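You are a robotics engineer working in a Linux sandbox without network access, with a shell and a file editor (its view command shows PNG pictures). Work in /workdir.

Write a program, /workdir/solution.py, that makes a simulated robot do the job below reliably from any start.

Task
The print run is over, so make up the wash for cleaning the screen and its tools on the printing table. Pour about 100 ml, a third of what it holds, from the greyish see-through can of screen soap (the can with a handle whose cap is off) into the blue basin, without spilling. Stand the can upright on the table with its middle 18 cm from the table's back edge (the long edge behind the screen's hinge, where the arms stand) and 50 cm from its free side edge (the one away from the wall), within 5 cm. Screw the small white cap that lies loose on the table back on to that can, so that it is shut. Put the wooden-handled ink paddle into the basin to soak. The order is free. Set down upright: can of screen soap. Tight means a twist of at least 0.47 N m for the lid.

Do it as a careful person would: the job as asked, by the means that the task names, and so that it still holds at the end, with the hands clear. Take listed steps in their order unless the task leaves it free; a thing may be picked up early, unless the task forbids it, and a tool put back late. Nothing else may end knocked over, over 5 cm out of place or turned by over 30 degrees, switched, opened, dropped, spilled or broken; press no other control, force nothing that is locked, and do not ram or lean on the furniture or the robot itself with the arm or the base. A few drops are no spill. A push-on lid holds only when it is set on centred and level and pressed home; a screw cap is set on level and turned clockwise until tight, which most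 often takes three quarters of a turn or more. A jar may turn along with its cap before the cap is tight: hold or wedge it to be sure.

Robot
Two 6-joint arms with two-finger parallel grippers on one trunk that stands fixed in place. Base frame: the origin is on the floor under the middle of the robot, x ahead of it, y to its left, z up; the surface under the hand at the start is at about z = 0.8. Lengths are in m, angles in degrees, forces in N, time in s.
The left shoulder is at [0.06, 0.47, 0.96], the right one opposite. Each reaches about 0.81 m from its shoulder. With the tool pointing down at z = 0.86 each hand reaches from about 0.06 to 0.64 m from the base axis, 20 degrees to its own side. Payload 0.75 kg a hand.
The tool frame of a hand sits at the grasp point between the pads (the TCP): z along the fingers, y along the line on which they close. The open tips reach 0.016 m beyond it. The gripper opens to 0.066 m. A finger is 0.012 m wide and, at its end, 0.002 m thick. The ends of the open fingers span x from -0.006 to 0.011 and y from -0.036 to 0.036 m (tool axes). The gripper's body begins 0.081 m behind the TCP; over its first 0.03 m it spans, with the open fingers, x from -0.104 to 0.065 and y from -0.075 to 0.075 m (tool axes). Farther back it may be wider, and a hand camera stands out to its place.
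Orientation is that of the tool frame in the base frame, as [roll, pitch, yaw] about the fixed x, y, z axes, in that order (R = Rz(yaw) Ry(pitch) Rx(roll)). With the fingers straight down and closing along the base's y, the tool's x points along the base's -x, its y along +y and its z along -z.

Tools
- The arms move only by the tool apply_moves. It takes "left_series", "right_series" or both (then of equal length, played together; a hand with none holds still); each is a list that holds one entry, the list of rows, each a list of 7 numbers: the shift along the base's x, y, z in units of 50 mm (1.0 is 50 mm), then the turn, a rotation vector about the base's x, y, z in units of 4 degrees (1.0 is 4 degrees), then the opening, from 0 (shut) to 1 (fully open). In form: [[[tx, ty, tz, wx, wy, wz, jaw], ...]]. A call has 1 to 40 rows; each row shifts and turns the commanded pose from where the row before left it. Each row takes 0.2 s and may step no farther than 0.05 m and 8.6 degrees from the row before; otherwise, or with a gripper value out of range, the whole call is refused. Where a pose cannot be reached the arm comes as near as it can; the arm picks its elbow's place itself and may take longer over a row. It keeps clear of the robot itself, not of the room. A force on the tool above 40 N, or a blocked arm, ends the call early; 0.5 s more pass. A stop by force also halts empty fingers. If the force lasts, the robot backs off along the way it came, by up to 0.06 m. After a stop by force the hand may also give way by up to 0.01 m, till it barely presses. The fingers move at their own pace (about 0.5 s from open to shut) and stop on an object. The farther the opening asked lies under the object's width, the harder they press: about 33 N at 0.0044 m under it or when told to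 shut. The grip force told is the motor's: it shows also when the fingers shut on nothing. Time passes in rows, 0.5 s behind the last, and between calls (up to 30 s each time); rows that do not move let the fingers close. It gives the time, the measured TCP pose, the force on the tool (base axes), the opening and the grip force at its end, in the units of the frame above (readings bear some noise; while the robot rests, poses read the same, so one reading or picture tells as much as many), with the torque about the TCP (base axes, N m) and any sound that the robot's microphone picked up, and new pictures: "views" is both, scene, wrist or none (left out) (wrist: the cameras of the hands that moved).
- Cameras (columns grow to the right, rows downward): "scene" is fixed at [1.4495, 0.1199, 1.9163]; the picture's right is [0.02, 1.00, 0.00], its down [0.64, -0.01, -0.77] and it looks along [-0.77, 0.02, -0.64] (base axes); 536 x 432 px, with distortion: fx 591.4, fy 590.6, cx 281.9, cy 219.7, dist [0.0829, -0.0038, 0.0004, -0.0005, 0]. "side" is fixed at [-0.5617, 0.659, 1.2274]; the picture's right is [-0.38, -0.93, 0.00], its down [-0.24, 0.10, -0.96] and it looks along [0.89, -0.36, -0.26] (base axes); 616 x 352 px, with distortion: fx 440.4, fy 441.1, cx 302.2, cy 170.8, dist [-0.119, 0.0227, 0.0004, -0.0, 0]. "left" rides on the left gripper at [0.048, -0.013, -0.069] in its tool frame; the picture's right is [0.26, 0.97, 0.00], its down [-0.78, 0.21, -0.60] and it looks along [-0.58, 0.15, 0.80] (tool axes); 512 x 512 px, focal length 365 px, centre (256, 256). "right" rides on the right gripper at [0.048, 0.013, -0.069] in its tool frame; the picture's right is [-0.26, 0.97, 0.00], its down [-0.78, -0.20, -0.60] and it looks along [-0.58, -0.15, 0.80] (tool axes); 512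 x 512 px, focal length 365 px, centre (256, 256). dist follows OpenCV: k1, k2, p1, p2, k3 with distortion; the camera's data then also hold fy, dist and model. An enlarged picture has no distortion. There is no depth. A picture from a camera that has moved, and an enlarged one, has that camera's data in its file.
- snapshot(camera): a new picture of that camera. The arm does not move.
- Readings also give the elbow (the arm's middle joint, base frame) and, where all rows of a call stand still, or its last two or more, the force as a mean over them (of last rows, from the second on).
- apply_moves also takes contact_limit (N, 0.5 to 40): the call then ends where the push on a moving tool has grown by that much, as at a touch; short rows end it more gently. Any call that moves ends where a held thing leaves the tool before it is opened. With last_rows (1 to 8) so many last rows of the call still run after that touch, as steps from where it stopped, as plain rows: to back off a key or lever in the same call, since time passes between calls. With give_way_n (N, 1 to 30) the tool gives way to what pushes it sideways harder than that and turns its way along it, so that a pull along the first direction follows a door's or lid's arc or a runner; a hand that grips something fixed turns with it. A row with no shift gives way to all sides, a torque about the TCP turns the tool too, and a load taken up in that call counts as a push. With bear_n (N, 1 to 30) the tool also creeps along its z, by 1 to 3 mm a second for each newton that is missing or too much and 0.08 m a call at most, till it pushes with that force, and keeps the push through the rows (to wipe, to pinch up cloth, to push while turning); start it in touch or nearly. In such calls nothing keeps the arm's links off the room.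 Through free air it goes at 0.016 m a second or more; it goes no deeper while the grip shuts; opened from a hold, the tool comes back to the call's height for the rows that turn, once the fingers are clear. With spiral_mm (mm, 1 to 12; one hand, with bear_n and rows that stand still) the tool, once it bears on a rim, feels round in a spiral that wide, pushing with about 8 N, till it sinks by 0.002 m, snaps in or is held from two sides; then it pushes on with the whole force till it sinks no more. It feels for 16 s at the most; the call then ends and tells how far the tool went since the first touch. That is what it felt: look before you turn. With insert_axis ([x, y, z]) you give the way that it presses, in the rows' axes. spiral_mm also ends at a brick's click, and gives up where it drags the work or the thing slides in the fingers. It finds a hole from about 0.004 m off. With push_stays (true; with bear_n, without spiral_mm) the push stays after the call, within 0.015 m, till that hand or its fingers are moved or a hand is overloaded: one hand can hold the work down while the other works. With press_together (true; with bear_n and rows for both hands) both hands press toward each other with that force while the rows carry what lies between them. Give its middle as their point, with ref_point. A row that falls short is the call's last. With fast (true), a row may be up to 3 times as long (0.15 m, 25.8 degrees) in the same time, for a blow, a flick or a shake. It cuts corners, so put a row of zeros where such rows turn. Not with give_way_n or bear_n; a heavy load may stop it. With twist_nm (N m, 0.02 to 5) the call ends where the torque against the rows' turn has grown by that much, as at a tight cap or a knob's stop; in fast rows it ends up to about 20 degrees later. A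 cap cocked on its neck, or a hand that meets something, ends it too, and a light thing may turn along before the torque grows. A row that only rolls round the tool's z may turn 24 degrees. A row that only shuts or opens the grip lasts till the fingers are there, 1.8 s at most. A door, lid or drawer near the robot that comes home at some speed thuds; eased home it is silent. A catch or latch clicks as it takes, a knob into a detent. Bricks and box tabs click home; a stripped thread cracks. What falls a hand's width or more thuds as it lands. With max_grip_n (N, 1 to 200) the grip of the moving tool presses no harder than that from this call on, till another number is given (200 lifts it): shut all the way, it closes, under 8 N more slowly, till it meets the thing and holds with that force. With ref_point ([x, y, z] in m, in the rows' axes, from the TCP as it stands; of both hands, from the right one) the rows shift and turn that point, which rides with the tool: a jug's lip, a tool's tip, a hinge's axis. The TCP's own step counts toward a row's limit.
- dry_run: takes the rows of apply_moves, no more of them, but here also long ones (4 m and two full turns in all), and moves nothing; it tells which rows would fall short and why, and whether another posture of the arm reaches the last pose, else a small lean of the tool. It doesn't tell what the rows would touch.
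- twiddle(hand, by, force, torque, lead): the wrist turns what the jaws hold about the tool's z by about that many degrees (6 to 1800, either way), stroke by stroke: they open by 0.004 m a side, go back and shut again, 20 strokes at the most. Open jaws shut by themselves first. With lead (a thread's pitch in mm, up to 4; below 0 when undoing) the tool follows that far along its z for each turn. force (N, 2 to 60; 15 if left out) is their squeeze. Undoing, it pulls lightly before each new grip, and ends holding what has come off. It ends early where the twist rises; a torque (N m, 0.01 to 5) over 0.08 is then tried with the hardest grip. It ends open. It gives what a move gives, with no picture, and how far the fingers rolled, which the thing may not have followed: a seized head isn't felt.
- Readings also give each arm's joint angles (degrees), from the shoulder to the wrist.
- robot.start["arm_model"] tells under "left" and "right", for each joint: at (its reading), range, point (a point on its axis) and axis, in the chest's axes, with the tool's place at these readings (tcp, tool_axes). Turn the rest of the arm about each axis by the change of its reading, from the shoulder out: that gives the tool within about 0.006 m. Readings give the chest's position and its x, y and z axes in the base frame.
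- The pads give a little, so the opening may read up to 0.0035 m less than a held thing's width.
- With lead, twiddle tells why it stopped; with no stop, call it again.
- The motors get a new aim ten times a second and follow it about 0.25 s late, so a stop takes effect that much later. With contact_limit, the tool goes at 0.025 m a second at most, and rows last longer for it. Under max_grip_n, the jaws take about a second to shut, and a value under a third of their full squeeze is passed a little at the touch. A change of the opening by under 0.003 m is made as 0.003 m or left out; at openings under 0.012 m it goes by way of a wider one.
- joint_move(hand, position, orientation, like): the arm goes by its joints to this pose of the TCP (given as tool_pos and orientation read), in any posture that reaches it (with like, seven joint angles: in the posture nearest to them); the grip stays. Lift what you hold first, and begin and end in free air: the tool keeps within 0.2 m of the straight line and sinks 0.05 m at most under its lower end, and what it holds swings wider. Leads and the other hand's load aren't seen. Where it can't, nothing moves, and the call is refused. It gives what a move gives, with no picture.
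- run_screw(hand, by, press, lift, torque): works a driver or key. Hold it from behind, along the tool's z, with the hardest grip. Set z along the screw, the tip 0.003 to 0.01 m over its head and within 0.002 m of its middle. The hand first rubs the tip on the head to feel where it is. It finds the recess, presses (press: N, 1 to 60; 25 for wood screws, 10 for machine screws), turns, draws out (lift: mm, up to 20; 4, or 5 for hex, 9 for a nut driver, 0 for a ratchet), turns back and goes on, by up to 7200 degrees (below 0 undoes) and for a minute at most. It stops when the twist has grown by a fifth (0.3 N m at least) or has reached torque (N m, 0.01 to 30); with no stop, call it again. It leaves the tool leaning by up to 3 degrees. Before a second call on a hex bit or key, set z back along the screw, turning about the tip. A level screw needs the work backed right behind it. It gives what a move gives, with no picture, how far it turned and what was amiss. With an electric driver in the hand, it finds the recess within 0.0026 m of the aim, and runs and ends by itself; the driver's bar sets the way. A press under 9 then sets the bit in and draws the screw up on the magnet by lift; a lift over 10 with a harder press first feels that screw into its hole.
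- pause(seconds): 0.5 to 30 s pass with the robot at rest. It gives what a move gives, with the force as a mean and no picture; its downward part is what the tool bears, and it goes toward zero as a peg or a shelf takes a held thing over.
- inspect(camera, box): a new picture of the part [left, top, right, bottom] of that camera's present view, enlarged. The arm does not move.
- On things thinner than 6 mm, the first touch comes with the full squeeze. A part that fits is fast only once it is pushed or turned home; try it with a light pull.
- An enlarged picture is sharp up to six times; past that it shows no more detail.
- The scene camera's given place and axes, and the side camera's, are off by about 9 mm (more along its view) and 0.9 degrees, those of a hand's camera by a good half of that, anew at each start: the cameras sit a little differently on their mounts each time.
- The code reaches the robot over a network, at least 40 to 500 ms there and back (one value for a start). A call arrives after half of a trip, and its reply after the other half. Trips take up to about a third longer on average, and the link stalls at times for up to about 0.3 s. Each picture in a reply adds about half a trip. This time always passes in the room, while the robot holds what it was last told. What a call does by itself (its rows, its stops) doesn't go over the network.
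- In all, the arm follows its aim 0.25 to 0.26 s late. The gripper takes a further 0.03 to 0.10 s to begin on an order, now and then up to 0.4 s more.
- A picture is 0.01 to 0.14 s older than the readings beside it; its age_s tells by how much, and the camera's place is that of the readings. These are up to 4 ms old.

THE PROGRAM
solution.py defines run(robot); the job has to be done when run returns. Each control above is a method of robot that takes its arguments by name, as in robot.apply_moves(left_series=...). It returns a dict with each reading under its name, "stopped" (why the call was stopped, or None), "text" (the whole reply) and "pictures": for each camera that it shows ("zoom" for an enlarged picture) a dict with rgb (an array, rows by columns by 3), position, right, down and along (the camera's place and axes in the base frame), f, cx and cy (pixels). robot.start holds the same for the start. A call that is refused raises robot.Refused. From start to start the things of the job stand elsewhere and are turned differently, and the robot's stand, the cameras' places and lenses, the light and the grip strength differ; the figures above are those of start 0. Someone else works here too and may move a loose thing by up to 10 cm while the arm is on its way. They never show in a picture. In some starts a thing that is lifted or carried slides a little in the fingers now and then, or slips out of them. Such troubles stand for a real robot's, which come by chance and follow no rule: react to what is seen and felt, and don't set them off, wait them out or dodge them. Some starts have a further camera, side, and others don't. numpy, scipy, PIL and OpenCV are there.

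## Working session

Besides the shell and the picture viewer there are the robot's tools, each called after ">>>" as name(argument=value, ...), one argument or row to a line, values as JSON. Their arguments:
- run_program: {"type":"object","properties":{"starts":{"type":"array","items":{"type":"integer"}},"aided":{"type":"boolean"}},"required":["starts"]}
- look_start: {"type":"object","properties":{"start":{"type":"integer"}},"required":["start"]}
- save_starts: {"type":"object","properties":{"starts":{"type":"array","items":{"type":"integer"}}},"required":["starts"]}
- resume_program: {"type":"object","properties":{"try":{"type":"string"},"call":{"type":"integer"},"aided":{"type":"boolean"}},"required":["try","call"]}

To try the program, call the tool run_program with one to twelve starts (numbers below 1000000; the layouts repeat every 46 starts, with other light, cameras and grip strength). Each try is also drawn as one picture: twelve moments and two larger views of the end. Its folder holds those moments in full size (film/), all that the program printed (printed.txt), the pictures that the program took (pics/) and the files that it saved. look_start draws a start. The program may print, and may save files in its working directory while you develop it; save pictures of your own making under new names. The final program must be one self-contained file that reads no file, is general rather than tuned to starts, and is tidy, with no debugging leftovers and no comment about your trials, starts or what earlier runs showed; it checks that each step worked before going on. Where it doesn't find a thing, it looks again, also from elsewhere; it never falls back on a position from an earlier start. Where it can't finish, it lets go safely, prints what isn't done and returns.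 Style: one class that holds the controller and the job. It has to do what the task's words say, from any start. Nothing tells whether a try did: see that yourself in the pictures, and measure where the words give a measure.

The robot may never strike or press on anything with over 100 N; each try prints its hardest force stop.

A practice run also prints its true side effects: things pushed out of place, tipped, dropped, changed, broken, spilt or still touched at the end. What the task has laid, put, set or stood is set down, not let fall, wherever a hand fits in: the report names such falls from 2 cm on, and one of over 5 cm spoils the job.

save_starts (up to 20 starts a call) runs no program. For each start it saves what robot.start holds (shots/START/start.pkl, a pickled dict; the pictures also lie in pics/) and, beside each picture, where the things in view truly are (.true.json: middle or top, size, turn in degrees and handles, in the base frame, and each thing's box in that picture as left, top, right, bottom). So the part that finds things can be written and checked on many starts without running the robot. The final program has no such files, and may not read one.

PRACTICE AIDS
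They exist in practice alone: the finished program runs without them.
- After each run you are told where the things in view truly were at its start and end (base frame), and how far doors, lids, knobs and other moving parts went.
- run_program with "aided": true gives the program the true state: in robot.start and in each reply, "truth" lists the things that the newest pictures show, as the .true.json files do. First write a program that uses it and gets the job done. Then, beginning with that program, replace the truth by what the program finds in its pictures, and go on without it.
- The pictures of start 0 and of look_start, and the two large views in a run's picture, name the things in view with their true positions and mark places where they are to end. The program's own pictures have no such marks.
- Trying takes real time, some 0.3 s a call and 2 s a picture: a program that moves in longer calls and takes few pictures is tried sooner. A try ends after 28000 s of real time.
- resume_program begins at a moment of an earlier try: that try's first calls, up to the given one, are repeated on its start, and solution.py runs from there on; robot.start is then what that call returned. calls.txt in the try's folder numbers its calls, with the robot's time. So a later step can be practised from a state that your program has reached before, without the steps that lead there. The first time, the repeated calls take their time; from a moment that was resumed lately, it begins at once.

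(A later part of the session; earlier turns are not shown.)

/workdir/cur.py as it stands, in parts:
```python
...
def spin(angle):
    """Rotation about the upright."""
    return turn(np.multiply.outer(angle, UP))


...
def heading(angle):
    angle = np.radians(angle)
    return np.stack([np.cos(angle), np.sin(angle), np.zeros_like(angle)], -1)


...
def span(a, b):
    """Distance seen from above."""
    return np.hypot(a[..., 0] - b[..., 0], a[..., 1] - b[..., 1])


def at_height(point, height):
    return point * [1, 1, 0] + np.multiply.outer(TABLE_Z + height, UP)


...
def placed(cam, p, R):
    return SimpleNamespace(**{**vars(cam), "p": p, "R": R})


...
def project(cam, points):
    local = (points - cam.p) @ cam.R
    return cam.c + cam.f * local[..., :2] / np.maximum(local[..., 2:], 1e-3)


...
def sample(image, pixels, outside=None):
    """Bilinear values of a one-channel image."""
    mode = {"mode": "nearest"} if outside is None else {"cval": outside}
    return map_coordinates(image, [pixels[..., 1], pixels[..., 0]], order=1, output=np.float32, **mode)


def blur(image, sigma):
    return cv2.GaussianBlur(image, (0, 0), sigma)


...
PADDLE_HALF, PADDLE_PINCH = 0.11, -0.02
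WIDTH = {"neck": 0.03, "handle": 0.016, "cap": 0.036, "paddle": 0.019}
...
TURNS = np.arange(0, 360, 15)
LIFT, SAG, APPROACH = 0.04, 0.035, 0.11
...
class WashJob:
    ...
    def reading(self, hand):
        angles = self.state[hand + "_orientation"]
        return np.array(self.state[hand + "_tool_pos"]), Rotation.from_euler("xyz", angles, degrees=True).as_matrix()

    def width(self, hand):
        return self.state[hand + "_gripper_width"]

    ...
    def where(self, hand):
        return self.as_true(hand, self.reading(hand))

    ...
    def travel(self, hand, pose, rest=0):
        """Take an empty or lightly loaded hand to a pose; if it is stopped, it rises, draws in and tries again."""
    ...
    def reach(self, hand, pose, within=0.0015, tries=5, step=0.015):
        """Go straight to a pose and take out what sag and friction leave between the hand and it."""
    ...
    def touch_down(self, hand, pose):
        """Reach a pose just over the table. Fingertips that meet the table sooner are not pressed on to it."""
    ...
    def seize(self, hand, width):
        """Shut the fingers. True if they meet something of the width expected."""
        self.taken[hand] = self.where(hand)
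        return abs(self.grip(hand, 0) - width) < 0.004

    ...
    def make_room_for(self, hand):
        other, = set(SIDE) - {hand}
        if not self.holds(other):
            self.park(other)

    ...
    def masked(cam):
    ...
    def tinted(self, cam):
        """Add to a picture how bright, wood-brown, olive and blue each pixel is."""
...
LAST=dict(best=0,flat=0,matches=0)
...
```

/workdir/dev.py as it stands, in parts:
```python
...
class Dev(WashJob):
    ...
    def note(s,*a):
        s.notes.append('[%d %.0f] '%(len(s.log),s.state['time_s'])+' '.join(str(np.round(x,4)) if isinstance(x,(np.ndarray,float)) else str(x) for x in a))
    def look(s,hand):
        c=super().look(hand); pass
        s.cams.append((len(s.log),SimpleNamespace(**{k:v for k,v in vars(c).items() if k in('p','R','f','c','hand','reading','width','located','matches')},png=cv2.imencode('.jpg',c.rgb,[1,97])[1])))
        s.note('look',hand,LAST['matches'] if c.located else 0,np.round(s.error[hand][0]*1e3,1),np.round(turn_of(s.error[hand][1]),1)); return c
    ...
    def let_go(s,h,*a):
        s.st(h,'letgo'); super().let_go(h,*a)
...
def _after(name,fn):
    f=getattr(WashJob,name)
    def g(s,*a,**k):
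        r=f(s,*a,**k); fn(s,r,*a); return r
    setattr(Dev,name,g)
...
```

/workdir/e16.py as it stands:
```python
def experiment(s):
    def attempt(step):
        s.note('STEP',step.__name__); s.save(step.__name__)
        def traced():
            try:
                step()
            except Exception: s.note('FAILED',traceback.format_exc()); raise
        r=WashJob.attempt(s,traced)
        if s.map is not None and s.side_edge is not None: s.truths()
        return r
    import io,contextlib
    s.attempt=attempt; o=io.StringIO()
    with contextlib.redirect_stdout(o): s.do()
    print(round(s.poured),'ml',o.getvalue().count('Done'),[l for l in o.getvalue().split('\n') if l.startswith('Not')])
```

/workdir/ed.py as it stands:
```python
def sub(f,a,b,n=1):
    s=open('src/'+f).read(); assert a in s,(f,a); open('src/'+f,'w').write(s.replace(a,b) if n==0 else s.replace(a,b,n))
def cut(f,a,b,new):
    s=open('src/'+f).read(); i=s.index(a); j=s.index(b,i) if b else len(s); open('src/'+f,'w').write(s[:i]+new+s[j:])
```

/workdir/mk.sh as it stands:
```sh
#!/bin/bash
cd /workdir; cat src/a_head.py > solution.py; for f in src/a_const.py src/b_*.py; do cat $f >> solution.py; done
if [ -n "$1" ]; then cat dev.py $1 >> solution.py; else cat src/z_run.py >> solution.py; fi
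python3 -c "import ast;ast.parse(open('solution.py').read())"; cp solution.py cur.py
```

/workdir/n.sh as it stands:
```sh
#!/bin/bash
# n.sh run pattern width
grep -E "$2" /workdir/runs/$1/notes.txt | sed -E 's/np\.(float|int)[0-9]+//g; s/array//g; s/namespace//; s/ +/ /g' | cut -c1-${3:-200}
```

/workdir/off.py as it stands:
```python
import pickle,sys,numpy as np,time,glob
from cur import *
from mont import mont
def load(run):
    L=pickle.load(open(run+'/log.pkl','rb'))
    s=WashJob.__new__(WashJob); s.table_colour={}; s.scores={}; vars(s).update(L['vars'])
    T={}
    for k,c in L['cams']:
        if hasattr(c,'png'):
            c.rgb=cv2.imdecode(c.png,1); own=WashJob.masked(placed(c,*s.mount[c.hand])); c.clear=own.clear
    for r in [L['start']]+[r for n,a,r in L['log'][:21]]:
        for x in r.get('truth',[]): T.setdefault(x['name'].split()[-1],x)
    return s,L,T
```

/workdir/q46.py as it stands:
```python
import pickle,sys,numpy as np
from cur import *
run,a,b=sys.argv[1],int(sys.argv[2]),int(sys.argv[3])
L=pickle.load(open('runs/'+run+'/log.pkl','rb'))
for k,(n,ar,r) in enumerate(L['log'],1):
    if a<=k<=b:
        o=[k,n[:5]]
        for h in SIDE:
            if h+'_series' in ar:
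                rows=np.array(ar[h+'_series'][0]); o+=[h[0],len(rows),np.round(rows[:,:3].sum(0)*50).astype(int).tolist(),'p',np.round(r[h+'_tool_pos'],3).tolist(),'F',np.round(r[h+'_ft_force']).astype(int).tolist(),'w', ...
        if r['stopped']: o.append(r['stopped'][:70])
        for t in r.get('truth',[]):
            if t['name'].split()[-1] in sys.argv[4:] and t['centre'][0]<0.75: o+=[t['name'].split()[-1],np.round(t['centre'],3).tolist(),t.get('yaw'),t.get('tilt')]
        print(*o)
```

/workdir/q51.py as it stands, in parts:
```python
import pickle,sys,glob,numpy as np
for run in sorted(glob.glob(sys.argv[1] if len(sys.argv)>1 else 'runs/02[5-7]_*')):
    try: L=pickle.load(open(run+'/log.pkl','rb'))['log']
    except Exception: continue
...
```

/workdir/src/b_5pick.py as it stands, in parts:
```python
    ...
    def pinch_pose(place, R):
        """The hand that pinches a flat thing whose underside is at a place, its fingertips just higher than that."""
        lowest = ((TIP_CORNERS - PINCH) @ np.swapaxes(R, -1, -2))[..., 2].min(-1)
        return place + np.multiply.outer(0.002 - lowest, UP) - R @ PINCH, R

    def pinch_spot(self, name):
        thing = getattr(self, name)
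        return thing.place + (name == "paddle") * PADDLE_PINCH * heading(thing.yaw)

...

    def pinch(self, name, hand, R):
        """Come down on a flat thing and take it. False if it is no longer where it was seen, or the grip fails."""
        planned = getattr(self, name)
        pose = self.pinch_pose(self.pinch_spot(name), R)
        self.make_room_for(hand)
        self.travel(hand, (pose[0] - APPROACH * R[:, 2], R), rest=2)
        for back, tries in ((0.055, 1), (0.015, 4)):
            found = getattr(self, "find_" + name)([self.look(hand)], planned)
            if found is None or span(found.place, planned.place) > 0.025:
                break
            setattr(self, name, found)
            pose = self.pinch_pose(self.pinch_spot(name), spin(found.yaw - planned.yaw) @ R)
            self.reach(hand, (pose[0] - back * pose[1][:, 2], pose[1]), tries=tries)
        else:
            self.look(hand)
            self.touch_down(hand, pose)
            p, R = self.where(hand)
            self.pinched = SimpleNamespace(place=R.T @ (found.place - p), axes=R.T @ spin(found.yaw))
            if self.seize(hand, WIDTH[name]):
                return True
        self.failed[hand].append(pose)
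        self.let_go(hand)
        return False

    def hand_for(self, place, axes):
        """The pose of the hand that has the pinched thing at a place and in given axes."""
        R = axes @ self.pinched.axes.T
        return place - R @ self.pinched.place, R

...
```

```bash
cd /workdir && python3 q46.py 025_start29 160 173 paddle soap| cut -c1-230; python3 q46.py 025_start36 150 180 paddle | cut -c1-170 | tail -30
```

```text
160 apply l 5 [1, -25, -46] p [0.298, -0.056, 0.869] F [-8, 15, 2] w 0.066 q [62, 38, 72, 15, 52, -35] soap [0.47, 0.064, 0.881] -167.0 0 paddle [0.298, -0.066, 0.806] 91.0 0
161 snaps soap [0.47, 0.064, 0.881] -167.0 0 paddle [0.298, -0.066, 0.806] 91.0 0
162 apply l 4 [3, -17, -33] p [0.3, -0.072, 0.834] F [-8, 15, 3] w 0.066 q [62, 44, 70, 15, 48, -36] soap [0.47, 0.064, 0.881] -167.0 0 paddle [0.339, -0.027, 0.806] 91.0 0
163 apply l 2 [1, -1, 1] p [0.301, -0.074, 0.836] F [-10, 17, 2] w 0.066 q [62, 44, 69, 16, 48, -36] soap [0.47, 0.064, 0.881] -167.0 0 paddle [0.339, -0.027, 0.806] 91.0 0
164 apply l 2 [0, 1, -1] p [0.302, -0.074, 0.836] F [-9, 18, 2] w 0.066 q [62, 44, 69, 15, 49, -35] soap [0.47, 0.064, 0.881] -167.0 0 paddle [0.339, -0.027, 0.806] 91.0 0
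165 apply l 2 [-1, 1, -1] p [0.301, -0.074, 0.835] F [-6, 12, 3] w 0.066 q [62, 44, 69, 15, 49, -35] soap [0.47, 0.064, 0.881] -167.0 0 paddle [0.339, -0.027, 0.806] 91.0 0
166 snaps soap [0.47, 0.064, 0.881] -167.0 0 paddle [0.339, -0.027, 0.806] 91.0 0
167 apply l 2 [0, -4, -14] p [0.303, -0.078, 0.832] F [-8, 17, 10] w 0.0657 q [62, 45, 68, 16, 48, -36] soap [0.47, 0.064, 0.881] -167.0 0 paddle [0.341, -0.031, 0.806] 91.0 0
168 apply l 2 [-1, 0, -8] p [0.304, -0.081, 0.831] F [-8, 17, 12] w 0.0657 q [62, 45, 67, 15, 48, -35] soap [0.47, 0.064, 0.881] -167.0 0 paddle [0.342, -0.035, 0.806] 91.0 0
169 apply l 2 [-2, 2, -8] p [0.304, -0.082, 0.831] F [-7, 16, 16] w 0.066 q [62, 45, 67, 15, 48, -35] soap [0.47, 0.064, 0.881] -167.0 0 paddle [0.342, -0.035, 0.806] 91.0 1
170 apply l 2 [-2, 3, -8] p [0.304, -0.082, 0.831] F [-3, 7, 20] w 0.066 q [62, 45, 67, 15, 48, -35] soap [0.47, 0.064, 0.881] -167.0 0 paddle [0.342, -0.036, 0.806] 91.0 1
171 apply l 4 [0, 0, 0] p [0.306, -0.078, 0.82] F [7, -6, 17] w 0.0 q [62, 46, 68, 15, 47, -36] soap [0.47, 0.064, 0.881] -167.0 0 paddle [0.337, -0.036, 0.806] 92.0 0
172 apply l 4 [0, 0, 0] p [0.284, -0.082, 0.821] F [-3, 6, 0] w 0.0363 q [64, 46, 68, 16, 48, -34] stopped in row 1 (left hand): the force on the tool passed its limit a soap [0.47, 0.064, 0.881] -167.0 0 paddle [0.337, -0.036, 0.
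173 apply l 15 [0, 0, 196] p [0.285, -0.086, 1.015] F [-8, 14, -8] w 0.066 q [64, 41, 39, 12, 82, -25] soap [0.47, 0.064, 0.881] -167.0 0 paddle [0.337, -0.036, 0.806] 92.0 0
151 snaps paddle [0.346, -0.039, 0.806] 97.0 0
152 apply l 8 [60, 140, 20] p [0.432, 0.319, 1.068] F [18, -9, 7] w 0.066 q [24, 13, 72, -3, 101, -52] paddle [0.346, -0.039, 0.806] 97.0 0
153 snaps paddle [0.346, -0.039, 0.806] 97.0 0
154 apply l 10 [-162, 127, 41] p [0.273, 0.449, 1.122] F [10, -1, 7] w 0.066 q [3, -25, 103, 3, 104, 5] paddle [0.346, -0.039, 0.806] 97.0 0
155 apply r 5 [-28, 70, 42] p [0.24, -0.38, 1.171] F [-7, -5, -12] w 0.066 q [24, -18, 88, 3, 122, 16] paddle [0.346, -0.039, 0.806] 97.0 0
156 snaps paddle [0.346, -0.039, 0.806] 97.0 0
157 apply r 9 [20, 235, -45] p [0.258, -0.145, 1.125] F [-8, -14, -9] w 0.066 q [56, 11, 63, 5, 113, 43] paddle [0.346, -0.039, 0.806] 97.0 0
158 snaps paddle [0.346, -0.039, 0.806] 97.0 0
159 apply r 6 [110, -35, -55] p [0.368, -0.178, 1.073] F [2, 3, 7] w 0.066 q [43, 19, 62, 2, 107, 14] paddle [0.346, -0.039, 0.806] 97.0 0
160 snaps paddle [0.346, -0.039, 0.806] 97.0 0
161 apply r 8 [60, -140, 20] p [0.433, -0.316, 1.082] F [14, 8, 5] w 0.066 q [25, 14, 69, -5, 104, -50] paddle [0.346, -0.039, 0.806] 97.0 0
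162 snaps paddle [0.346, -0.039, 0.806] 97.0 0
163 apply r 18 [55, 267, -19] p [0.486, -0.054, 1.068] F [-9, -14, -4] w 0.066 q [51, 48, 17, -21, 97, -132] paddle [0.346, -0.039, 0.806] 97.0 0
164 snaps paddle [0.346, -0.039, 0.806] 97.0 0
165 apply r 25 [-216, -396, 58] p [0.274, -0.447, 1.133] F [11, 2, 7] w 0.066 q [7, -24, 100, -1, 106, 7] paddle [0.346, -0.039, 0.806] 97.0 0
166 apply l 18 [72, -463, -198] p [0.339, -0.01, 0.92] F [-9, 14, 0] w 0.066 q [56, 30, 77, 15, 55, -32] paddle [0.346, -0.039, 0.806] 97.0 0
167 snaps paddle [0.346, -0.039, 0.806] 97.0 0
168 apply l 5 [8, -23, -46] p [0.346, -0.032, 0.874] F [-9, 16, 3] w 0.066 q [56, 37, 74, 15, 50, -31] paddle [0.346, -0.039, 0.806] 97.0 0
169 snaps paddle [0.346, -0.039, 0.806] 97.0 0
170 apply l 4 [3, -15, -37] p [0.35, -0.048, 0.837] F [-11, 17, 2] w 0.066 q [57, 43, 71, 15, 47, -31] paddle [0.306, -0.082, 0.806] 98.0 0
171 snaps paddle [0.306, -0.082, 0.806] 98.0 0
172 apply l 2 [1, -5, -14] p [0.352, -0.052, 0.826] F [-9, 15, 4] w 0.066 q [57, 45, 69, 15, 46, -31] paddle [0.305, -0.083, 0.806] 98.0 0
173 apply l 2 [-1, 0, -2] p [0.351, -0.054, 0.824] F [-3, 8, 5] w 0.066 q [58, 45, 69, 14, 46, -30] paddle [0.303, -0.084, 0.806] 98.0 0
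174 apply l 2 [0, 1, -1] p [0.351, -0.055, 0.823] F [3, -5, 6] w 0.066 q [58, 45, 69, 14, 46, -30] paddle [0.303, -0.084, 0.806] 99.0 0
175 apply l 2 [0, 1, 0] p [0.35, -0.054, 0.823] F [-3, 2, 4] w 0.066 q [58, 45, 69, 15, 46, -30] paddle [0.302, -0.084, 0.806] 99.0 0
176 apply l 4 [0, 0, 0] p [0.35, -0.054, 0.822] F [-4, 6, 3] w 0.0 q [58, 45, 69, 15, 46, -30] paddle [0.301, -0.084, 0.806] 99.0 0
177 apply l 4 [0, 0, 0] p [0.349, -0.053, 0.822] F [-2, 5, 4] w 0.066 q [58, 45, 69, 15, 46, -30] paddle [0.301, -0.084, 0.806] 99.0 0
178 apply l 15 [0, 0, 196] p [0.35, -0.055, 1.004] F [-7, 12, -7] w 0.066 q [58, 40, 44, 11, 78, -22] paddle [0.3, -0.083, 0.806] 100.0 0
179 apply l 17 [-78, 510, 103] p [0.278, 0.453, 1.123] F [11, -1, 7] w 0.066 q [2, -24, 101, 2, 105, 5] paddle [0.3, -0.083, 0.806] 100.0 0
180 apply l 4 [2, -52, 48] p [0.275, 0.403, 1.172] F [-8, 3, -12] w 0.066 q [15, -15, 85, 2, 121, 6] paddle [0.3, -0.083, 0.806] 100.0 0
```

```bash
cd /workdir && cat > q52.py <<'E'
import pickle,sys,glob,numpy as np
from cur import *
for run in sorted(glob.glob(sys.argv[1] if len(sys.argv)>1 else 'runs/02[5-7]_*')):
    try: LL=pickle.load(open(run+'/log.pkl','rb'))
    except Exception: continue
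    L=LL['log']; s=WashJob.__new__(WashJob); vars(s).update(LL['vars']); cams=dict(LL['cams']); out=[]
    T={};Ts=[]
    for n,a,r in L:
        for t in r.get('truth',[]):
            k=t['name'].split()[-1]
            if k!='lid' or (t['name']=='lid' and t['centre'][0]<.72 and t['centre'][1]<.3): T={**T,k:t}
        Ts.append(T)
    def cam(k):
        c=cams[k]; c.rgb=cv2.imdecode(c.png,1)
        m=s.masked(placed(c,*s.mount[c.hand])); c.clear=m.clear
        return s.tinted(c)
    for k,(n,ar,r) in enumerate(L):
        for h in('left','right'):
            if h+'_series' in ar:
                rows=np.array(ar[h+'_series'][0])
                if len(rows)==4 and not rows.any() and r[h+'_tool_pos'][2]<0.85:
                    ks=sorted(j for j in cams if j<=k)[-2:]
                    name=min(('paddle','lid'),key=lambda n:span(np.array(Ts[ks[0]-1][n]['centre']),np.array(r[h+'_tool_pos'])))
                    t=Ts[ks[0]-1][name]; near=SimpleNamespace(place=at_height(np.array(t['centre']),0),yaw=t['yaw'] if name=='paddle' else 0)
                    f=s.find_paddle if name=='paddle' else s.find_cap
                    a=f([cam(ks[0])],near); la=LAST['flat']
                    b=f([cam(ks[1])],a or near); lb=LAST['flat']
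                    out.append('%s%s w%d %.2f %.2f %s'%(h[0],name[:3],r[h+'_gripper_width']*1e3,la,lb,a and b and (np.round((b.place-a.place)[:2]*1e3).astype(int).tolist(),int(b.yaw-a.yaw))))
    print(run[5:],' | '.join(out))
E
python3 q52.py
```

```text
025_start12 lpad w18 0.68 0.48 None | rlid w36 0.91 0.51 None
025_start135 rpad w18 0.64 0.52 ([0, 0], 0) | lpad w18 0.60 0.42 None | rlid w36 0.90 0.60 None | rlid w36 0.90 0.67 None
025_start17 lpad w18 0.67 0.48 None | rlid w35 0.91 0.43 None | rlid w36 0.90 0.68 None
025_start21 lpad w18 0.65 0.50 None | rlid w36 0.89 0.86 ([0, 0], 0)
025_start27 lpad w18 0.84 0.76 ([0, 4], 0) | rlid w36 0.92 0.55 None
025_start29 lpad w0 0.70 0.45 None | lpad w18 0.70 0.46 None | rlid w36 0.91 0.33 None | rlid w36 0.88 0.77 ([0, 0], 0)
025_start36 lpad w0 0.68 0.66 ([-40, -40], -1) | lpad w18 0.68 0.46 None | rlid w36 0.90 0.55 None | rlid w36 0.88 0.81 ([0, 0], 0)
025_start6 lpad w18 0.66 0.44 None | rlid w36 0.85 0.78 ([0, 0], 0) | rlid w36 0.90 0.58 None
026_start10 lpad w18 0.67 0.46 None | rlid w36 0.92 0.64 None | rlid w36 0.89 0.80 ([0, 0], 0)
026_start12 lpad w18 0.69 0.49 None | rlid w36 0.93 0.65 None | rlid w36 0.92 0.86 ([0, 0], 0)
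026_start20 lpad w18 0.75 0.77 ([1, 5], 1) | rlid w36 0.89 0.82 ([0, 0], 0) | rlid w36 0.87 0.79 ([0, 0], 0)
026_start21 lpad w18 0.63 0.49 None | lpad w18 0.75 0.76 ([1, -1], 0) | rlid w36 0.88 0.87 ([0, 0], 0) | rlid w36 0.89 0.50 None
026_start27 rpad w18 0.86 0.81 ([0, 2], 0) | lpad w18 0.84 0.78 ([-1, 4], 0) | rlid w36 0.93 0.79 ([0, 0], 0) | rlid w36 0.90 0.81 ([0, 0], 0)
026_start38 rlid w36 0.91 0.64 None
027_start11 lpad w18 0.70 0.49 None | lpad w18 0.65 0.54 ([0, -2], 2) | rlid w35 0.91 0.36 None | rlid w36 0.86 0.79 ([0, 0], 0)
027_start16 lpad w18 0.84 0.76 ([0, 2], 0) | rlid w35 0.91 0.41 None | rlid w36 0.89 0.82 ([0, 0], 0)
027_start18 lpad w18 0.85 0.79 ([0, -4], 0) | rlid w36 0.89 0.87 ([0, 0], 0) | rlid w36 0.88 0.65 None
027_start22 lpad w18 0.83 0.77 ([-2, 1], 2) | rlid w36 0.87 0.81 ([0, 0], 0) | rlid w36 0.86 0.80 ([0, 0], 0)
027_start23 lpad w18 0.82 0.78 ([-1, 0], 1) | rlid w35 0.89 0.38 None | rlid w35 0.87 0.75 ([1, 2], 0)
027_start25 lpad w18 0.83 0.77 ([0, -2], 0) | rlid w36 0.90 0.62 None | rlid w36 0.89 0.64 None
027_start26 lpad w42 0.82 0.75 ([0, 1], 0) | lpad w57 0.80 0.74 ([1, 0], 0) | rpad w18 0.63 0.44 None | lpad w30 0.84 0.78 ([-1, 2], 0) | lpad w18 0.81 0.75 ([-1, 2], 0) | rlid w35 0.88 0.41 None | rlid w35 0.86 0.48 None
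027_start38 lpad w18 0.69 0.53 ([0, -1], 0) | rlid w35 0.90 0.70 ([0, 0], 0) | rlid w36 0.89 0.69 None
```

```bash
cd /workdir && python3 - <<'E'
s=open('q52.py').read()
i=s.index("                    b=f([cam(ks[1])]"); j=s.index("    print(run")
s=s[:i]+'''                    a=a or near; c0,c1=cam(ks[0]),cam(ks[1]); v=[]
                    spot=a.place+(name=='paddle')*PADDLE_PINCH*heading(a.yaw)
                    pts=at_height(spot,0.012 if name=='paddle' else 0.016)+(0.007 if name=='paddle' else 0.014)*heading(TURNS)
                    for c in(c0,c1):
                        px=project(c,pts); v+=[np.round(np.percentile(sample(c.bright,px,0),[10,50]),2).tolist()]
                    out.append('%s%s w%d %s %s'%(h[0],name[:3],r[h+'_gripper_width']*1e3,v[0][1],v[1]))
'''+s[j:]
open('q53.py','w').write(s)
E
python3 q53.py | sed -E 's/([0-9]\.[0-9]{2})[0-9]+/\1/g'
```

```text
025_start12 lpad w18 0.35 [-0.15, 0.2] | rlid w36 0.43 [-0.11, 0.1]
025_start135 rpad w18 0.05 [-0.15, -0.15] | lpad w18 0.39 [0.29, 0.33] | rlid w36 0.44 [-0.09, 0.25] | rlid w36 0.6 [-0.11, 0.25]
025_start17 lpad w18 0.35 [-0.13, 0.11] | rlid w35 0.46 [-0.15, -0.06] | rlid w36 0.48 [-0.08, 0.21]
025_start21 lpad w18 0.26 [-0.0, 0.09] | rlid w36 0.35 [0.28, 0.3]
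025_start27 lpad w18 0.3 [-0.15, -0.09] | rlid w36 0.43 [-0.15, 0.21]
025_start29 lpad w0 0.38 [-0.15, -0.1] | lpad w18 0.37 [-0.14, 0.2] | rlid w36 0.41 [-0.15, -0.15] | rlid w36 0.51 [0.18, 0.34]
025_start36 lpad w0 0.41 [-0.15, -0.12] | lpad w18 0.29 [-0.02, 0.16] | rlid w36 0.45 [-0.15, 0.18] | rlid w36 0.56 [0.28, 0.45]
025_start6 lpad w18 0.42 [-0.15, 0.03] | rlid w36 0.45 [0.38, 0.52] | rlid w36 0.46 [-0.15, 0.06]
026_start10 lpad w18 0.25 [-0.15, -0.15] | rlid w36 0.44 [-0.15, 0.3] | rlid w36 0.61 [0.18, 0.35]
026_start12 lpad w18 0.35 [0.14, 0.19] | rlid w36 0.5 [-0.07, 0.3] | rlid w36 0.56 [0.3, 0.46]
026_start20 lpad w18 0.33 [-0.01, 0.12] | rlid w36 0.54 [0.2, 0.25] | rlid w36 0.48 [0.34, 0.51]
026_start21 lpad w18 0.17 [-0.04, 0.04] | lpad w18 0.11 [0.09, 0.22] | rlid w36 0.29 [0.33, 0.35] | rlid w36 0.36 [-0.15, 0.0]
026_start27 rpad w18 0.14 [-0.15, -0.12] | lpad w18 0.27 [-0.15, -0.05] | rlid w36 0.59 [-0.01, 0.45] | rlid w36 0.53 [0.23, 0.4]
026_start38 rlid w36 0.54 [-0.15, 0.34]
027_start11 lpad w18 0.24 [-0.15, 0.01] | lpad w18 0.22 [-0.01, 0.26] | rlid w35 0.4 [-0.15, -0.15] | rlid w36 0.6 [0.27, 0.5]
027_start16 lpad w18 0.23 [-0.15, -0.15] | rlid w35 0.42 [-0.15, -0.14] | rlid w36 0.52 [0.36, 0.5]
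027_start18 lpad w18 0.2 [-0.15, -0.15] | rlid w36 0.33 [0.23, 0.31] | rlid w36 0.41 [-0.13, 0.19]
027_start22 lpad w18 0.16 [-0.02, 0.15] | rlid w36 0.31 [0.18, 0.2] | rlid w36 0.51 [0.2, 0.37]
027_start23 lpad w18 0.32 [-0.15, 0.05] | rlid w35 0.32 [-0.15, -0.15] | rlid w35 0.3 [-0.03, 0.27]
027_start25 lpad w18 0.18 [-0.15, -0.15] | rlid w36 0.46 [-0.15, 0.3] | rlid w36 0.46 [-0.1, 0.13]
027_start26 lpad w42 0.35 [-0.15, -0.09] | lpad w57 0.29 [-0.15, 0.04] | rpad w18 0.29 [-0.15, -0.07] | lpad w30 0.2 [-0.15, -0.15] | lpad w18 0.21 [0.06, 0.13] | rlid w35 0.34 [-0.15, -0.13] | rlid w35 0.33 [-0.15, 0.08]
027_start38 lpad w18 0.16 [-0.06, 0.05] | rlid w35 0.59 [0.22, 0.34] | rlid w36 0.47 [-0.08, 0.22]
```

```bash
cd /workdir && cat q33.py; python3 q33.py 027_start26:151,209,270 027_start16:$(grep -n . /dev/null) 2>&1 | tail -2; ./n.sh 027_start26 'look right' 80 | sed -n '20,32p'
```

```text
from off import *
ims=[];lab=[]
for a in sys.argv[1:]:
    run,k=a.split(':'); s,L,T=load('runs/'+run); C=dict(L['cams'])
    for kk in k.split(','):
        ims.append(cv2.cvtColor(C[int(kk)].rgb,cv2.COLOR_RGB2BGR)); lab.append(run[-7:]+':'+kk)
    del L,C,s
mont(ims,'v/a.png',min(len(ims),3),512,lab)
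                            ~^^^^^^^^^
KeyError: 270
[263 426] look right 525 [ 2.1 0.7 -2. ] [ 0.5 1.1 -1.9]
[265 428] look right 433 [ 2.1 0.2 -1.7] [ 0.5 1.1 -2. ]
[267 430] look right 230 [ 2.2 0.1 -1.7] [ 0.4 1. -2.1]
[276 442] look right 52 [ 0.8 1.3 -1. ] [ 0.7 0.6 -2.5]
[282 451] look right 184 [ 0.4 1.8 -1.4] [ 1. 0.7 -2.2]
[305 495] look right 459 [ 1.4 1.2 -3. ] [ 0.3 0.4 -1.9]
[307 497] look right 372 [ 1.3 1.1 -3.2] [ 0.3 0.5 -2. ]
[312 502] look right 144 [ 1.4 1. -2.8] [ 0.3 0.5 -2.2]
[319 515] look right 105 [1.3 2.9 0.4] [ 1.1 0.2 -2.1]
[324 522] look right 340 [ 2.1 3. -0.6] [ 1.2 0.2 -2.1]
[337 546] look right 165 [ 0.7 2.1 -1.1] [ 0.6 0.6 -2.3]
[339 548] look right 106 [ 1.2 1.3 -1.2] [ 0.6 0.8 -2.4]
[344 553] look right 50 [ 0.9 1.3 -0.9] [ 0.4 0.3 -2.5]
```

```bash
cd /workdir && python3 q33.py 027_start26:149,151,209 027_start26:265,267,344 2>&1 | tail -2
```

```text
(no output)
```

View /workdir/v/a.png

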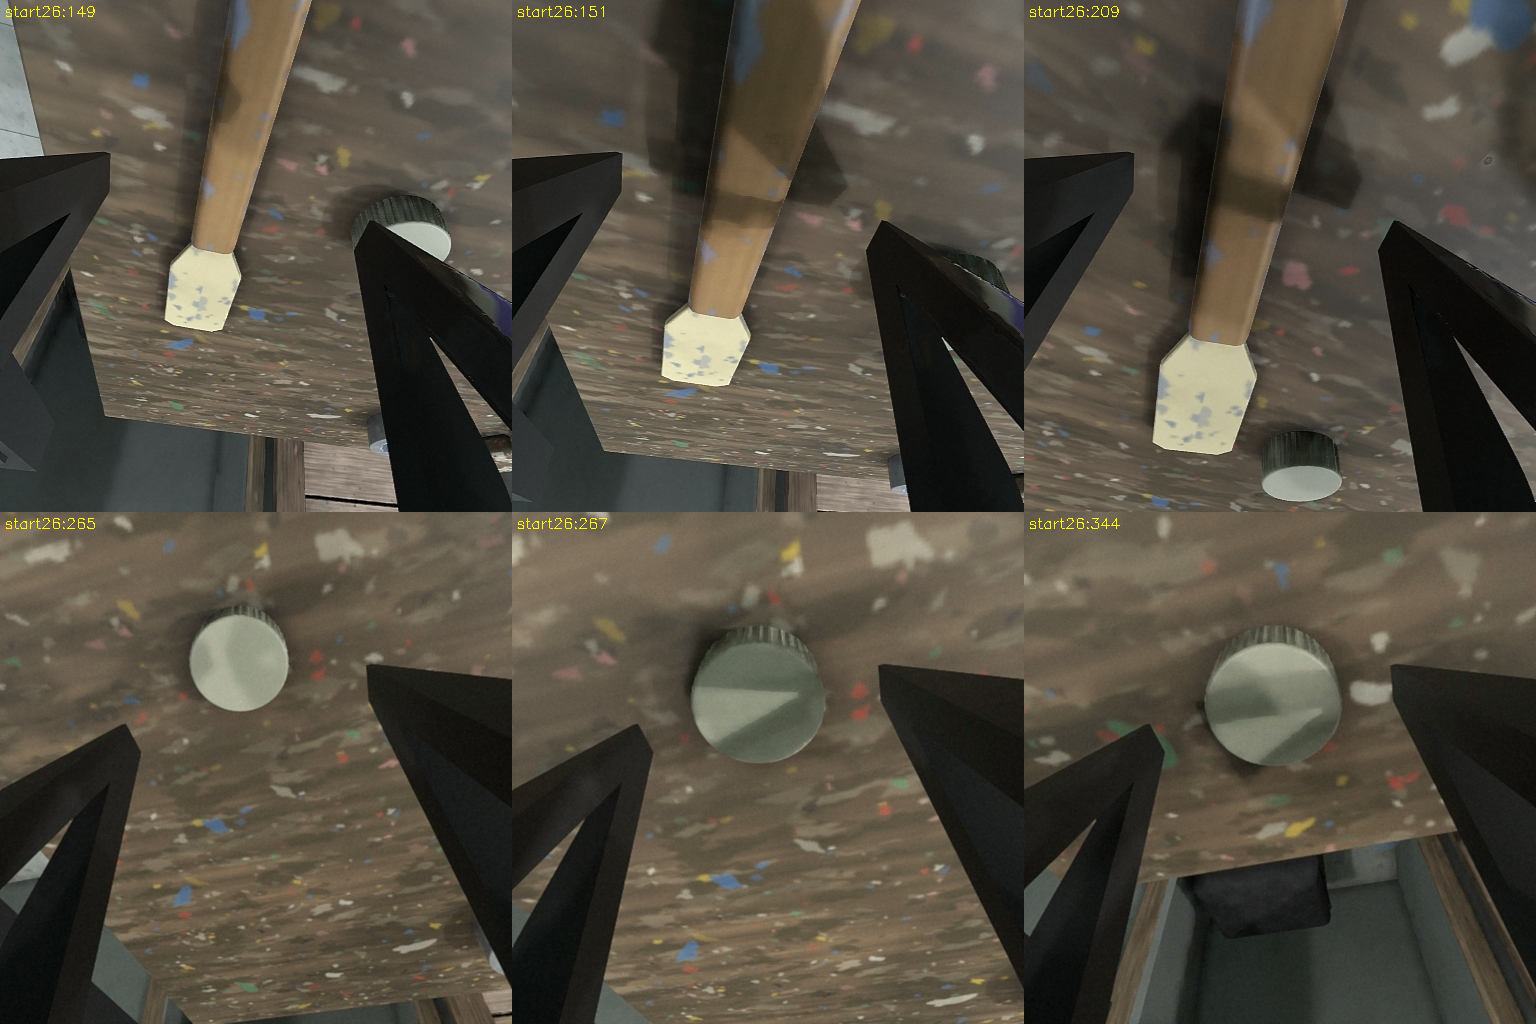

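```bash
cd /workdir && python3 - <<'E'
s=open('q53.py').read()
s=s.replace("v+=[np.round(np.percentile(sample(c.bright,px,0),[10,50]),2).tolist()]","l=np.log((blur(c.rgb.astype(np.float32),1)+8)/(s.table_colour[c.hand]+8)).astype(np.float32); v+=[[int(100*np.median(sample(im,px,0))) for im in (c.green,l[...,2]-l[...,1])]]")
s=s.replace("v[0][1],v[1]","v[0],v[1]")
open('q53.py','w').write(s)
E
python3 q53.py
```

```text
025_start12 lpad w18 [-10, -20] [-11, -20] | rlid w36 [12, 6] [12, 3]
025_start135 rpad w18 [-9, -19] [-8, -19] | lpad w18 [-8, -17] [-8, -17] | rlid w36 [12, 5] [12, 4] | rlid w36 [12, 5] [13, 3]
025_start17 lpad w18 [-9, -17] [-11, -18] | rlid w35 [12, 6] [14, 1] | rlid w36 [12, 6] [12, 4]
025_start21 lpad w18 [-9, -18] [-11, -18] | rlid w36 [11, 6] [12, 5]
025_start27 lpad w18 [-13, -17] [-12, -18] | rlid w36 [11, 6] [11, 4]
025_start29 lpad w0 [-10, -17] [-3, -1] | lpad w18 [-10, -17] [-11, -18] | rlid w36 [12, 6] [14, 1] | rlid w36 [11, 7] [12, 7]
025_start36 lpad w0 [-11, -17] [-2, -1] | lpad w18 [-11, -17] [-12, -17] | rlid w36 [11, 5] [13, 3] | rlid w36 [11, 6] [11, 6]
025_start6 lpad w18 [-10, -16] [-10, -18] | rlid w36 [12, 7] [12, 7] | rlid w36 [12, 5] [13, 4]
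026_start10 lpad w18 [-9, -15] [-7, -16] | rlid w36 [11, 6] [12, 5] | rlid w36 [12, 7] [12, 7]
026_start12 lpad w18 [-10, -21] [-11, -20] | rlid w36 [11, 6] [11, 4] | rlid w36 [10, 7] [11, 7]
026_start20 lpad w18 [-9, -14] [-10, -14] | rlid w36 [12, 6] [12, 5] | rlid w36 [11, 6] [11, 7]
026_start21 lpad w18 [-9, -17] [-11, -17] | lpad w18 [-9, -13] [-9, -12] | rlid w36 [12, 5] [12, 5] | rlid w36 [11, 5] [13, 3]
026_start27 rpad w18 [-10, -14] [-10, -17] | lpad w18 [-11, -14] [-9, -14] | rlid w36 [10, 7] [10, 6] | rlid w36 [11, 7] [10, 7]
026_start38 rlid w36 [11, 5] [11, 5]
027_start11 lpad w18 [-10, -15] [-11, -15] | lpad w18 [-8, -10] [-7, -7] | rlid w35 [11, 5] [14, 1] | rlid w36 [11, 6] [11, 7]
027_start16 lpad w18 [-10, -13] [-7, -13] | rlid w35 [13, 6] [15, 2] | rlid w36 [12, 7] [12, 7]
027_start18 lpad w18 [-11, -15] [-9, -17] | rlid w36 [12, 5] [12, 6] | rlid w36 [12, 6] [12, 3]
027_start22 lpad w18 [-10, -12] [-10, -11] | rlid w36 [12, 5] [12, 5] | rlid w36 [11, 6] [11, 7]
027_start23 lpad w18 [-10, -14] [-9, -13] | rlid w35 [12, 5] [16, 0] | rlid w35 [13, 5] [13, 5]
027_start25 lpad w18 [-8, -18] [-8, -18] | rlid w36 [11, 6] [12, 5] | rlid w36 [11, 6] [12, 5]
027_start26 lpad w42 [-13, -14] [-13, -15] | lpad w57 [-14, -15] [-14, -16] | rpad w18 [-10, -19] [-10, -19] | lpad w30 [-14, -12] [-12, -13] | lpad w18 [-14, -14] [-15, -14] | rlid w35 [12, 5] [15, 1] | rlid w35 [11, 5] [12, 3]
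027_start38 lpad w18 [-11, -16] [-12, -16] | rlid w35 [10, 6] [10, 5] | rlid w36 [11, 5] [12, 4]
```

```bash
cd /workdir && PYTHONPATH=. python3 - <<'E'
from ed import *
cut('b_5pick.py','    def pinch(self, name, hand, R):','    def hand_for(','''    def tint_at(self, name, cam):
        """How far a picture's hue is from the table's where a flat thing is to be pinched; shadows leave that alone."""
        ring = at_height(self.pinch_spot(name), 0.013) + 0.007 * heading(TURNS)
        return abs(np.median(sample(cam.green, project(cam, ring), 0)))

    def pinch(self, name, hand, R):
        """Come down on a flat thing and take it. False if it is no longer where it was seen, or the grip fails."""
        planned = getattr(self, name)
        pose = self.pinch_pose(self.pinch_spot(name), R)
        self.make_room_for(hand)
        self.travel(hand, (pose[0] - APPROACH * R[:, 2], R), rest=2)
        for back, tries in ((0.055, 1), (0.015, 4)):
            cam = self.look(hand)
            found = getattr(self, "find_" + name)([cam], planned)
            if found is None or span(found.place, planned.place) > 0.025:
                break
            setattr(self, name, found)
            pose = self.pinch_pose(self.pinch_spot(name), spin(found.yaw - planned.yaw) @ R)
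            self.reach(hand, (pose[0] - back * pose[1][:, 2], pose[1]), tries=tries)
        else:
            if self.tint_at(name, self.look(hand)) > self.tint_at(name, cam) - 0.055:
                self.touch_down(hand, pose)
                p, R = self.where(hand)
                self.pinched = SimpleNamespace(place=R.T @ (found.place - p), axes=R.T @ spin(found.yaw))
                if self.seize(hand, WIDTH[name]):
                    return True
        self.failed[hand].append(pose)
        self.let_go(hand)
        return False

''')
E
cat >> dev.py <<'E'
_after('tint_at',lambda s,r,*a:s.note('tint',float(r)))
E
./mk.sh e16.py
```

```text
(no output)
```

>>> run_program(
  starts=[26,74,77,78,79,81,83,85],
  aided=true,
)

```text
start 26: the program ran to its end; ended at 460 s after 272 calls; force stops 0; side effects: none; picture: runs/028_start26/film.png
truly, at the start (base frame, m): can of screen soap middle [0.48, 0.044, 0.881], turned -29.0 degrees; blue basin middle [0.398, 0.462, 0.856], turned -172.0 degrees; back strip of the printing table top [0.395, 0.18, 0.8], turned 90.0 degrees; ink paddle middle [0.348, -0.059, 0.806], turned -89.0 degrees
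truly, at the end (base frame, m): can of screen soap middle [0.455, 0.097, 0.881], turned 81.0 degrees; blue basin middle [0.397, 0.459, 0.856], turned -172.0 degrees; back strip of the printing table top [0.395, 0.18, 0.8], turned 90.0 degrees; ink paddle middle [0.404, 0.457, 0.81], turned 72.0 degrees; lid middle [0.453, 0.082, 0.959], turned 54.0 degrees
101 ml 4 []

start 74: the program ran to its end; ended at 589 s after 316 calls; force stops 0; side effects: none; picture: runs/028_start74/film.png
truly, at the start (base frame, m): can of screen soap middle [0.532, 0.117, 0.881], turned 51.0 degrees; blue basin middle [0.458, 0.376, 0.856], turned 89.0 degrees; back strip of the printing table top [0.445, 0.18, 0.8], turned 90.0 degrees; ink paddle middle [0.334, 0.036, 0.806], turned 91.0 degrees; lid middle [0.47, -0.06, 0.808], turned 90.0 degrees
truly, at the end (base frame, m): can of screen soap middle [0.514, 0.074, 0.881], turned 86.0 degrees; blue basin middle [0.457, 0.373, 0.856], turned 89.0 degrees; back strip of the printing table top [0.445, 0.18, 0.8], turned 90.0 degrees; ink paddle middle [0.455, 0.375, 0.811], turned -135.0 degrees
104 ml 4 []

start 77: the program ran to its end; ended at 576 s after 360 calls; force stops 0; side effects: none; picture: runs/028_start77/film.png
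truly, at the start (base frame, m): can of screen soap middle [0.51, 0.1, 0.881], turned 174.0 degrees; blue basin middle [0.422, 0.415, 0.856], turned -170.0 degrees; back strip of the printing table top [0.395, 0.18, 0.8], turned 90.0 degrees; ink paddle middle [0.296, 0.006, 0.806], turned -96.0 degrees
truly, at the end (base frame, m): can of screen soap middle [0.453, 0.093, 0.881], turned 92.0 degrees; blue basin middle [0.423, 0.415, 0.856], turned -170.0 degrees; ink paddle middle [0.423, 0.405, 0.811], turned 0.0 degrees; lid middle [0.453, 0.078, 0.959], turned 161.0 degrees
98 ml 4 []

start 78: the program ran to its end; ended at 592 s after 321 calls; force stops 0; side effects: none; picture: runs/028_start78/film.png
truly, at the start (base frame, m): can of screen soap middle [0.516, 0.076, 0.881], turned -44.0 degrees; blue basin middle [0.488, 0.43, 0.856], turned 180.0 degrees; back strip of the printing table top [0.445, 0.18, 0.8], turned 90.0 degrees; ink paddle middle [0.376, -0.041, 0.806], turned 99.0 degrees; lid middle [0.47, -0.06, 0.808], turned 90.0 degrees
truly, at the end (base frame, m): can of screen soap middle [0.506, 0.074, 0.881], turned 92.0 degrees; blue basin middle [0.489, 0.427, 0.856], turned 180.0 degrees; back strip of the printing table top [0.445, 0.18, 0.8], turned 90.0 degrees; ink paddle middle [0.484, 0.425, 0.811], turned 117.0 degrees
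98 ml 4 []

start 79: the program ran to its end; ended at 547 s after 316 calls; force stops 0; side effects: none; picture: runs/028_start79/film.png
truly, at the start (base frame, m): can of screen soap middle [0.436, -0.012, 0.881], turned 84.0 degrees; blue basin middle [0.385, 0.334, 0.856], turned 177.0 degrees; back strip of the printing table top [0.395, 0.13, 0.8], turned 90.0 degrees; ink paddle middle [0.312, -0.063, 0.806], turned -83.0 degrees; lid middle [0.42, -0.11, 0.808], turned 90.0 degrees
truly, at the end (base frame, m): can of screen soap middle [0.455, 0.042, 0.881], turned 82.0 degrees; blue basin middle [0.388, 0.334, 0.856], turned 178.0 degrees; back strip of the printing table top [0.395, 0.13, 0.8], turned 90.0 degrees; ink paddle middle [0.388, 0.335, 0.81], turned -1.0 degrees; roll of grey tape middle [0.572, -0.35, 0.812], turned 90.0 degrees
102 ml 4 []

start 81: the program ran to its end; ended at 537 s after 315 calls; force stops 0; side effects: none; picture: runs/028_start81/film.png
truly, at the start (base frame, m): can of screen soap middle [0.511, -0.144, 0.881], turned -79.0 degrees; blue basin middle [0.405, 0.409, 0.856], turned 174.0 degrees; back strip of the printing table top [0.395, 0.13, 0.8], turned 90.0 degrees; ink paddle middle [0.336, -0.048, 0.806], turned 97.0 degrees; lid middle [0.42, -0.11, 0.808], turned 90.0 degrees
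truly, at the end (base frame, m): can of screen soap middle [0.447, 0.043, 0.881], turned 83.0 degrees; blue basin middle [0.411, 0.413, 0.856], turned 173.0 degrees; back strip of the printing table top [0.395, 0.13, 0.8], turned 90.0 degrees; ink paddle middle [0.412, 0.413, 0.81], turned -135.0 degrees; roll of grey tape middle [0.572, -0.35, 0.812], turned 90.0 degrees
101 ml 4 []

start 83: the program ran to its end; ended at 602 s after 315 calls; force stops 0; side effects: none; picture: runs/028_start83/film.png
truly, at the start (base frame, m): can of screen soap middle [0.433, 0.079, 0.881], turned 76.0 degrees; blue basin middle [0.422, 0.338, 0.856], turned -170.0 degrees; back strip of the printing table top [0.395, 0.13, 0.8], turned 90.0 degrees; ink paddle middle [0.306, -0.025, 0.806], turned 105.0 degrees; lid middle [0.42, -0.11, 0.808], turned 90.0 degrees
truly, at the end (base frame, m): can of screen soap middle [0.451, 0.046, 0.881], turned 97.0 degrees; blue basin middle [0.418, 0.324, 0.856], turned -172.0 degrees; back strip of the printing table top [0.395, 0.13, 0.8], turned 90.0 degrees; ink paddle middle [0.414, 0.323, 0.812], turned 90.0 degrees; roll of grey tape middle [0.572, -0.35, 0.812], turned 90.0 degrees
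103 ml 4 []

start 85: the program ran to its end; ended at 683 s after 363 calls; force stops 0; side effects: none; picture: runs/028_start85/film.png
truly, at the start (base frame, m): can of screen soap middle [0.524, -0.089, 0.881], turned -106.0 degrees; blue basin middle [0.412, 0.343, 0.856], turned -85.0 degrees; back strip of the printing table top [0.395, 0.18, 0.8], turned 90.0 degrees; ink paddle middle [0.314, 0.035, 0.806], turned -91.0 degrees; lid middle [0.42, -0.06, 0.808], turned 90.0 degrees
truly, at the end (base frame, m): can of screen soap middle [0.459, 0.095, 0.881], turned 91.0 degrees; blue basin middle [0.411, 0.343, 0.856], turned -85.0 degrees; back strip of the printing table top [0.395, 0.18, 0.8], turned 90.0 degrees; ink paddle middle [0.411, 0.34, 0.811], turned -2.0 degrees; lid middle [0.459, 0.08, 0.959], turned 67.0 degrees
102 ml 4 []
```

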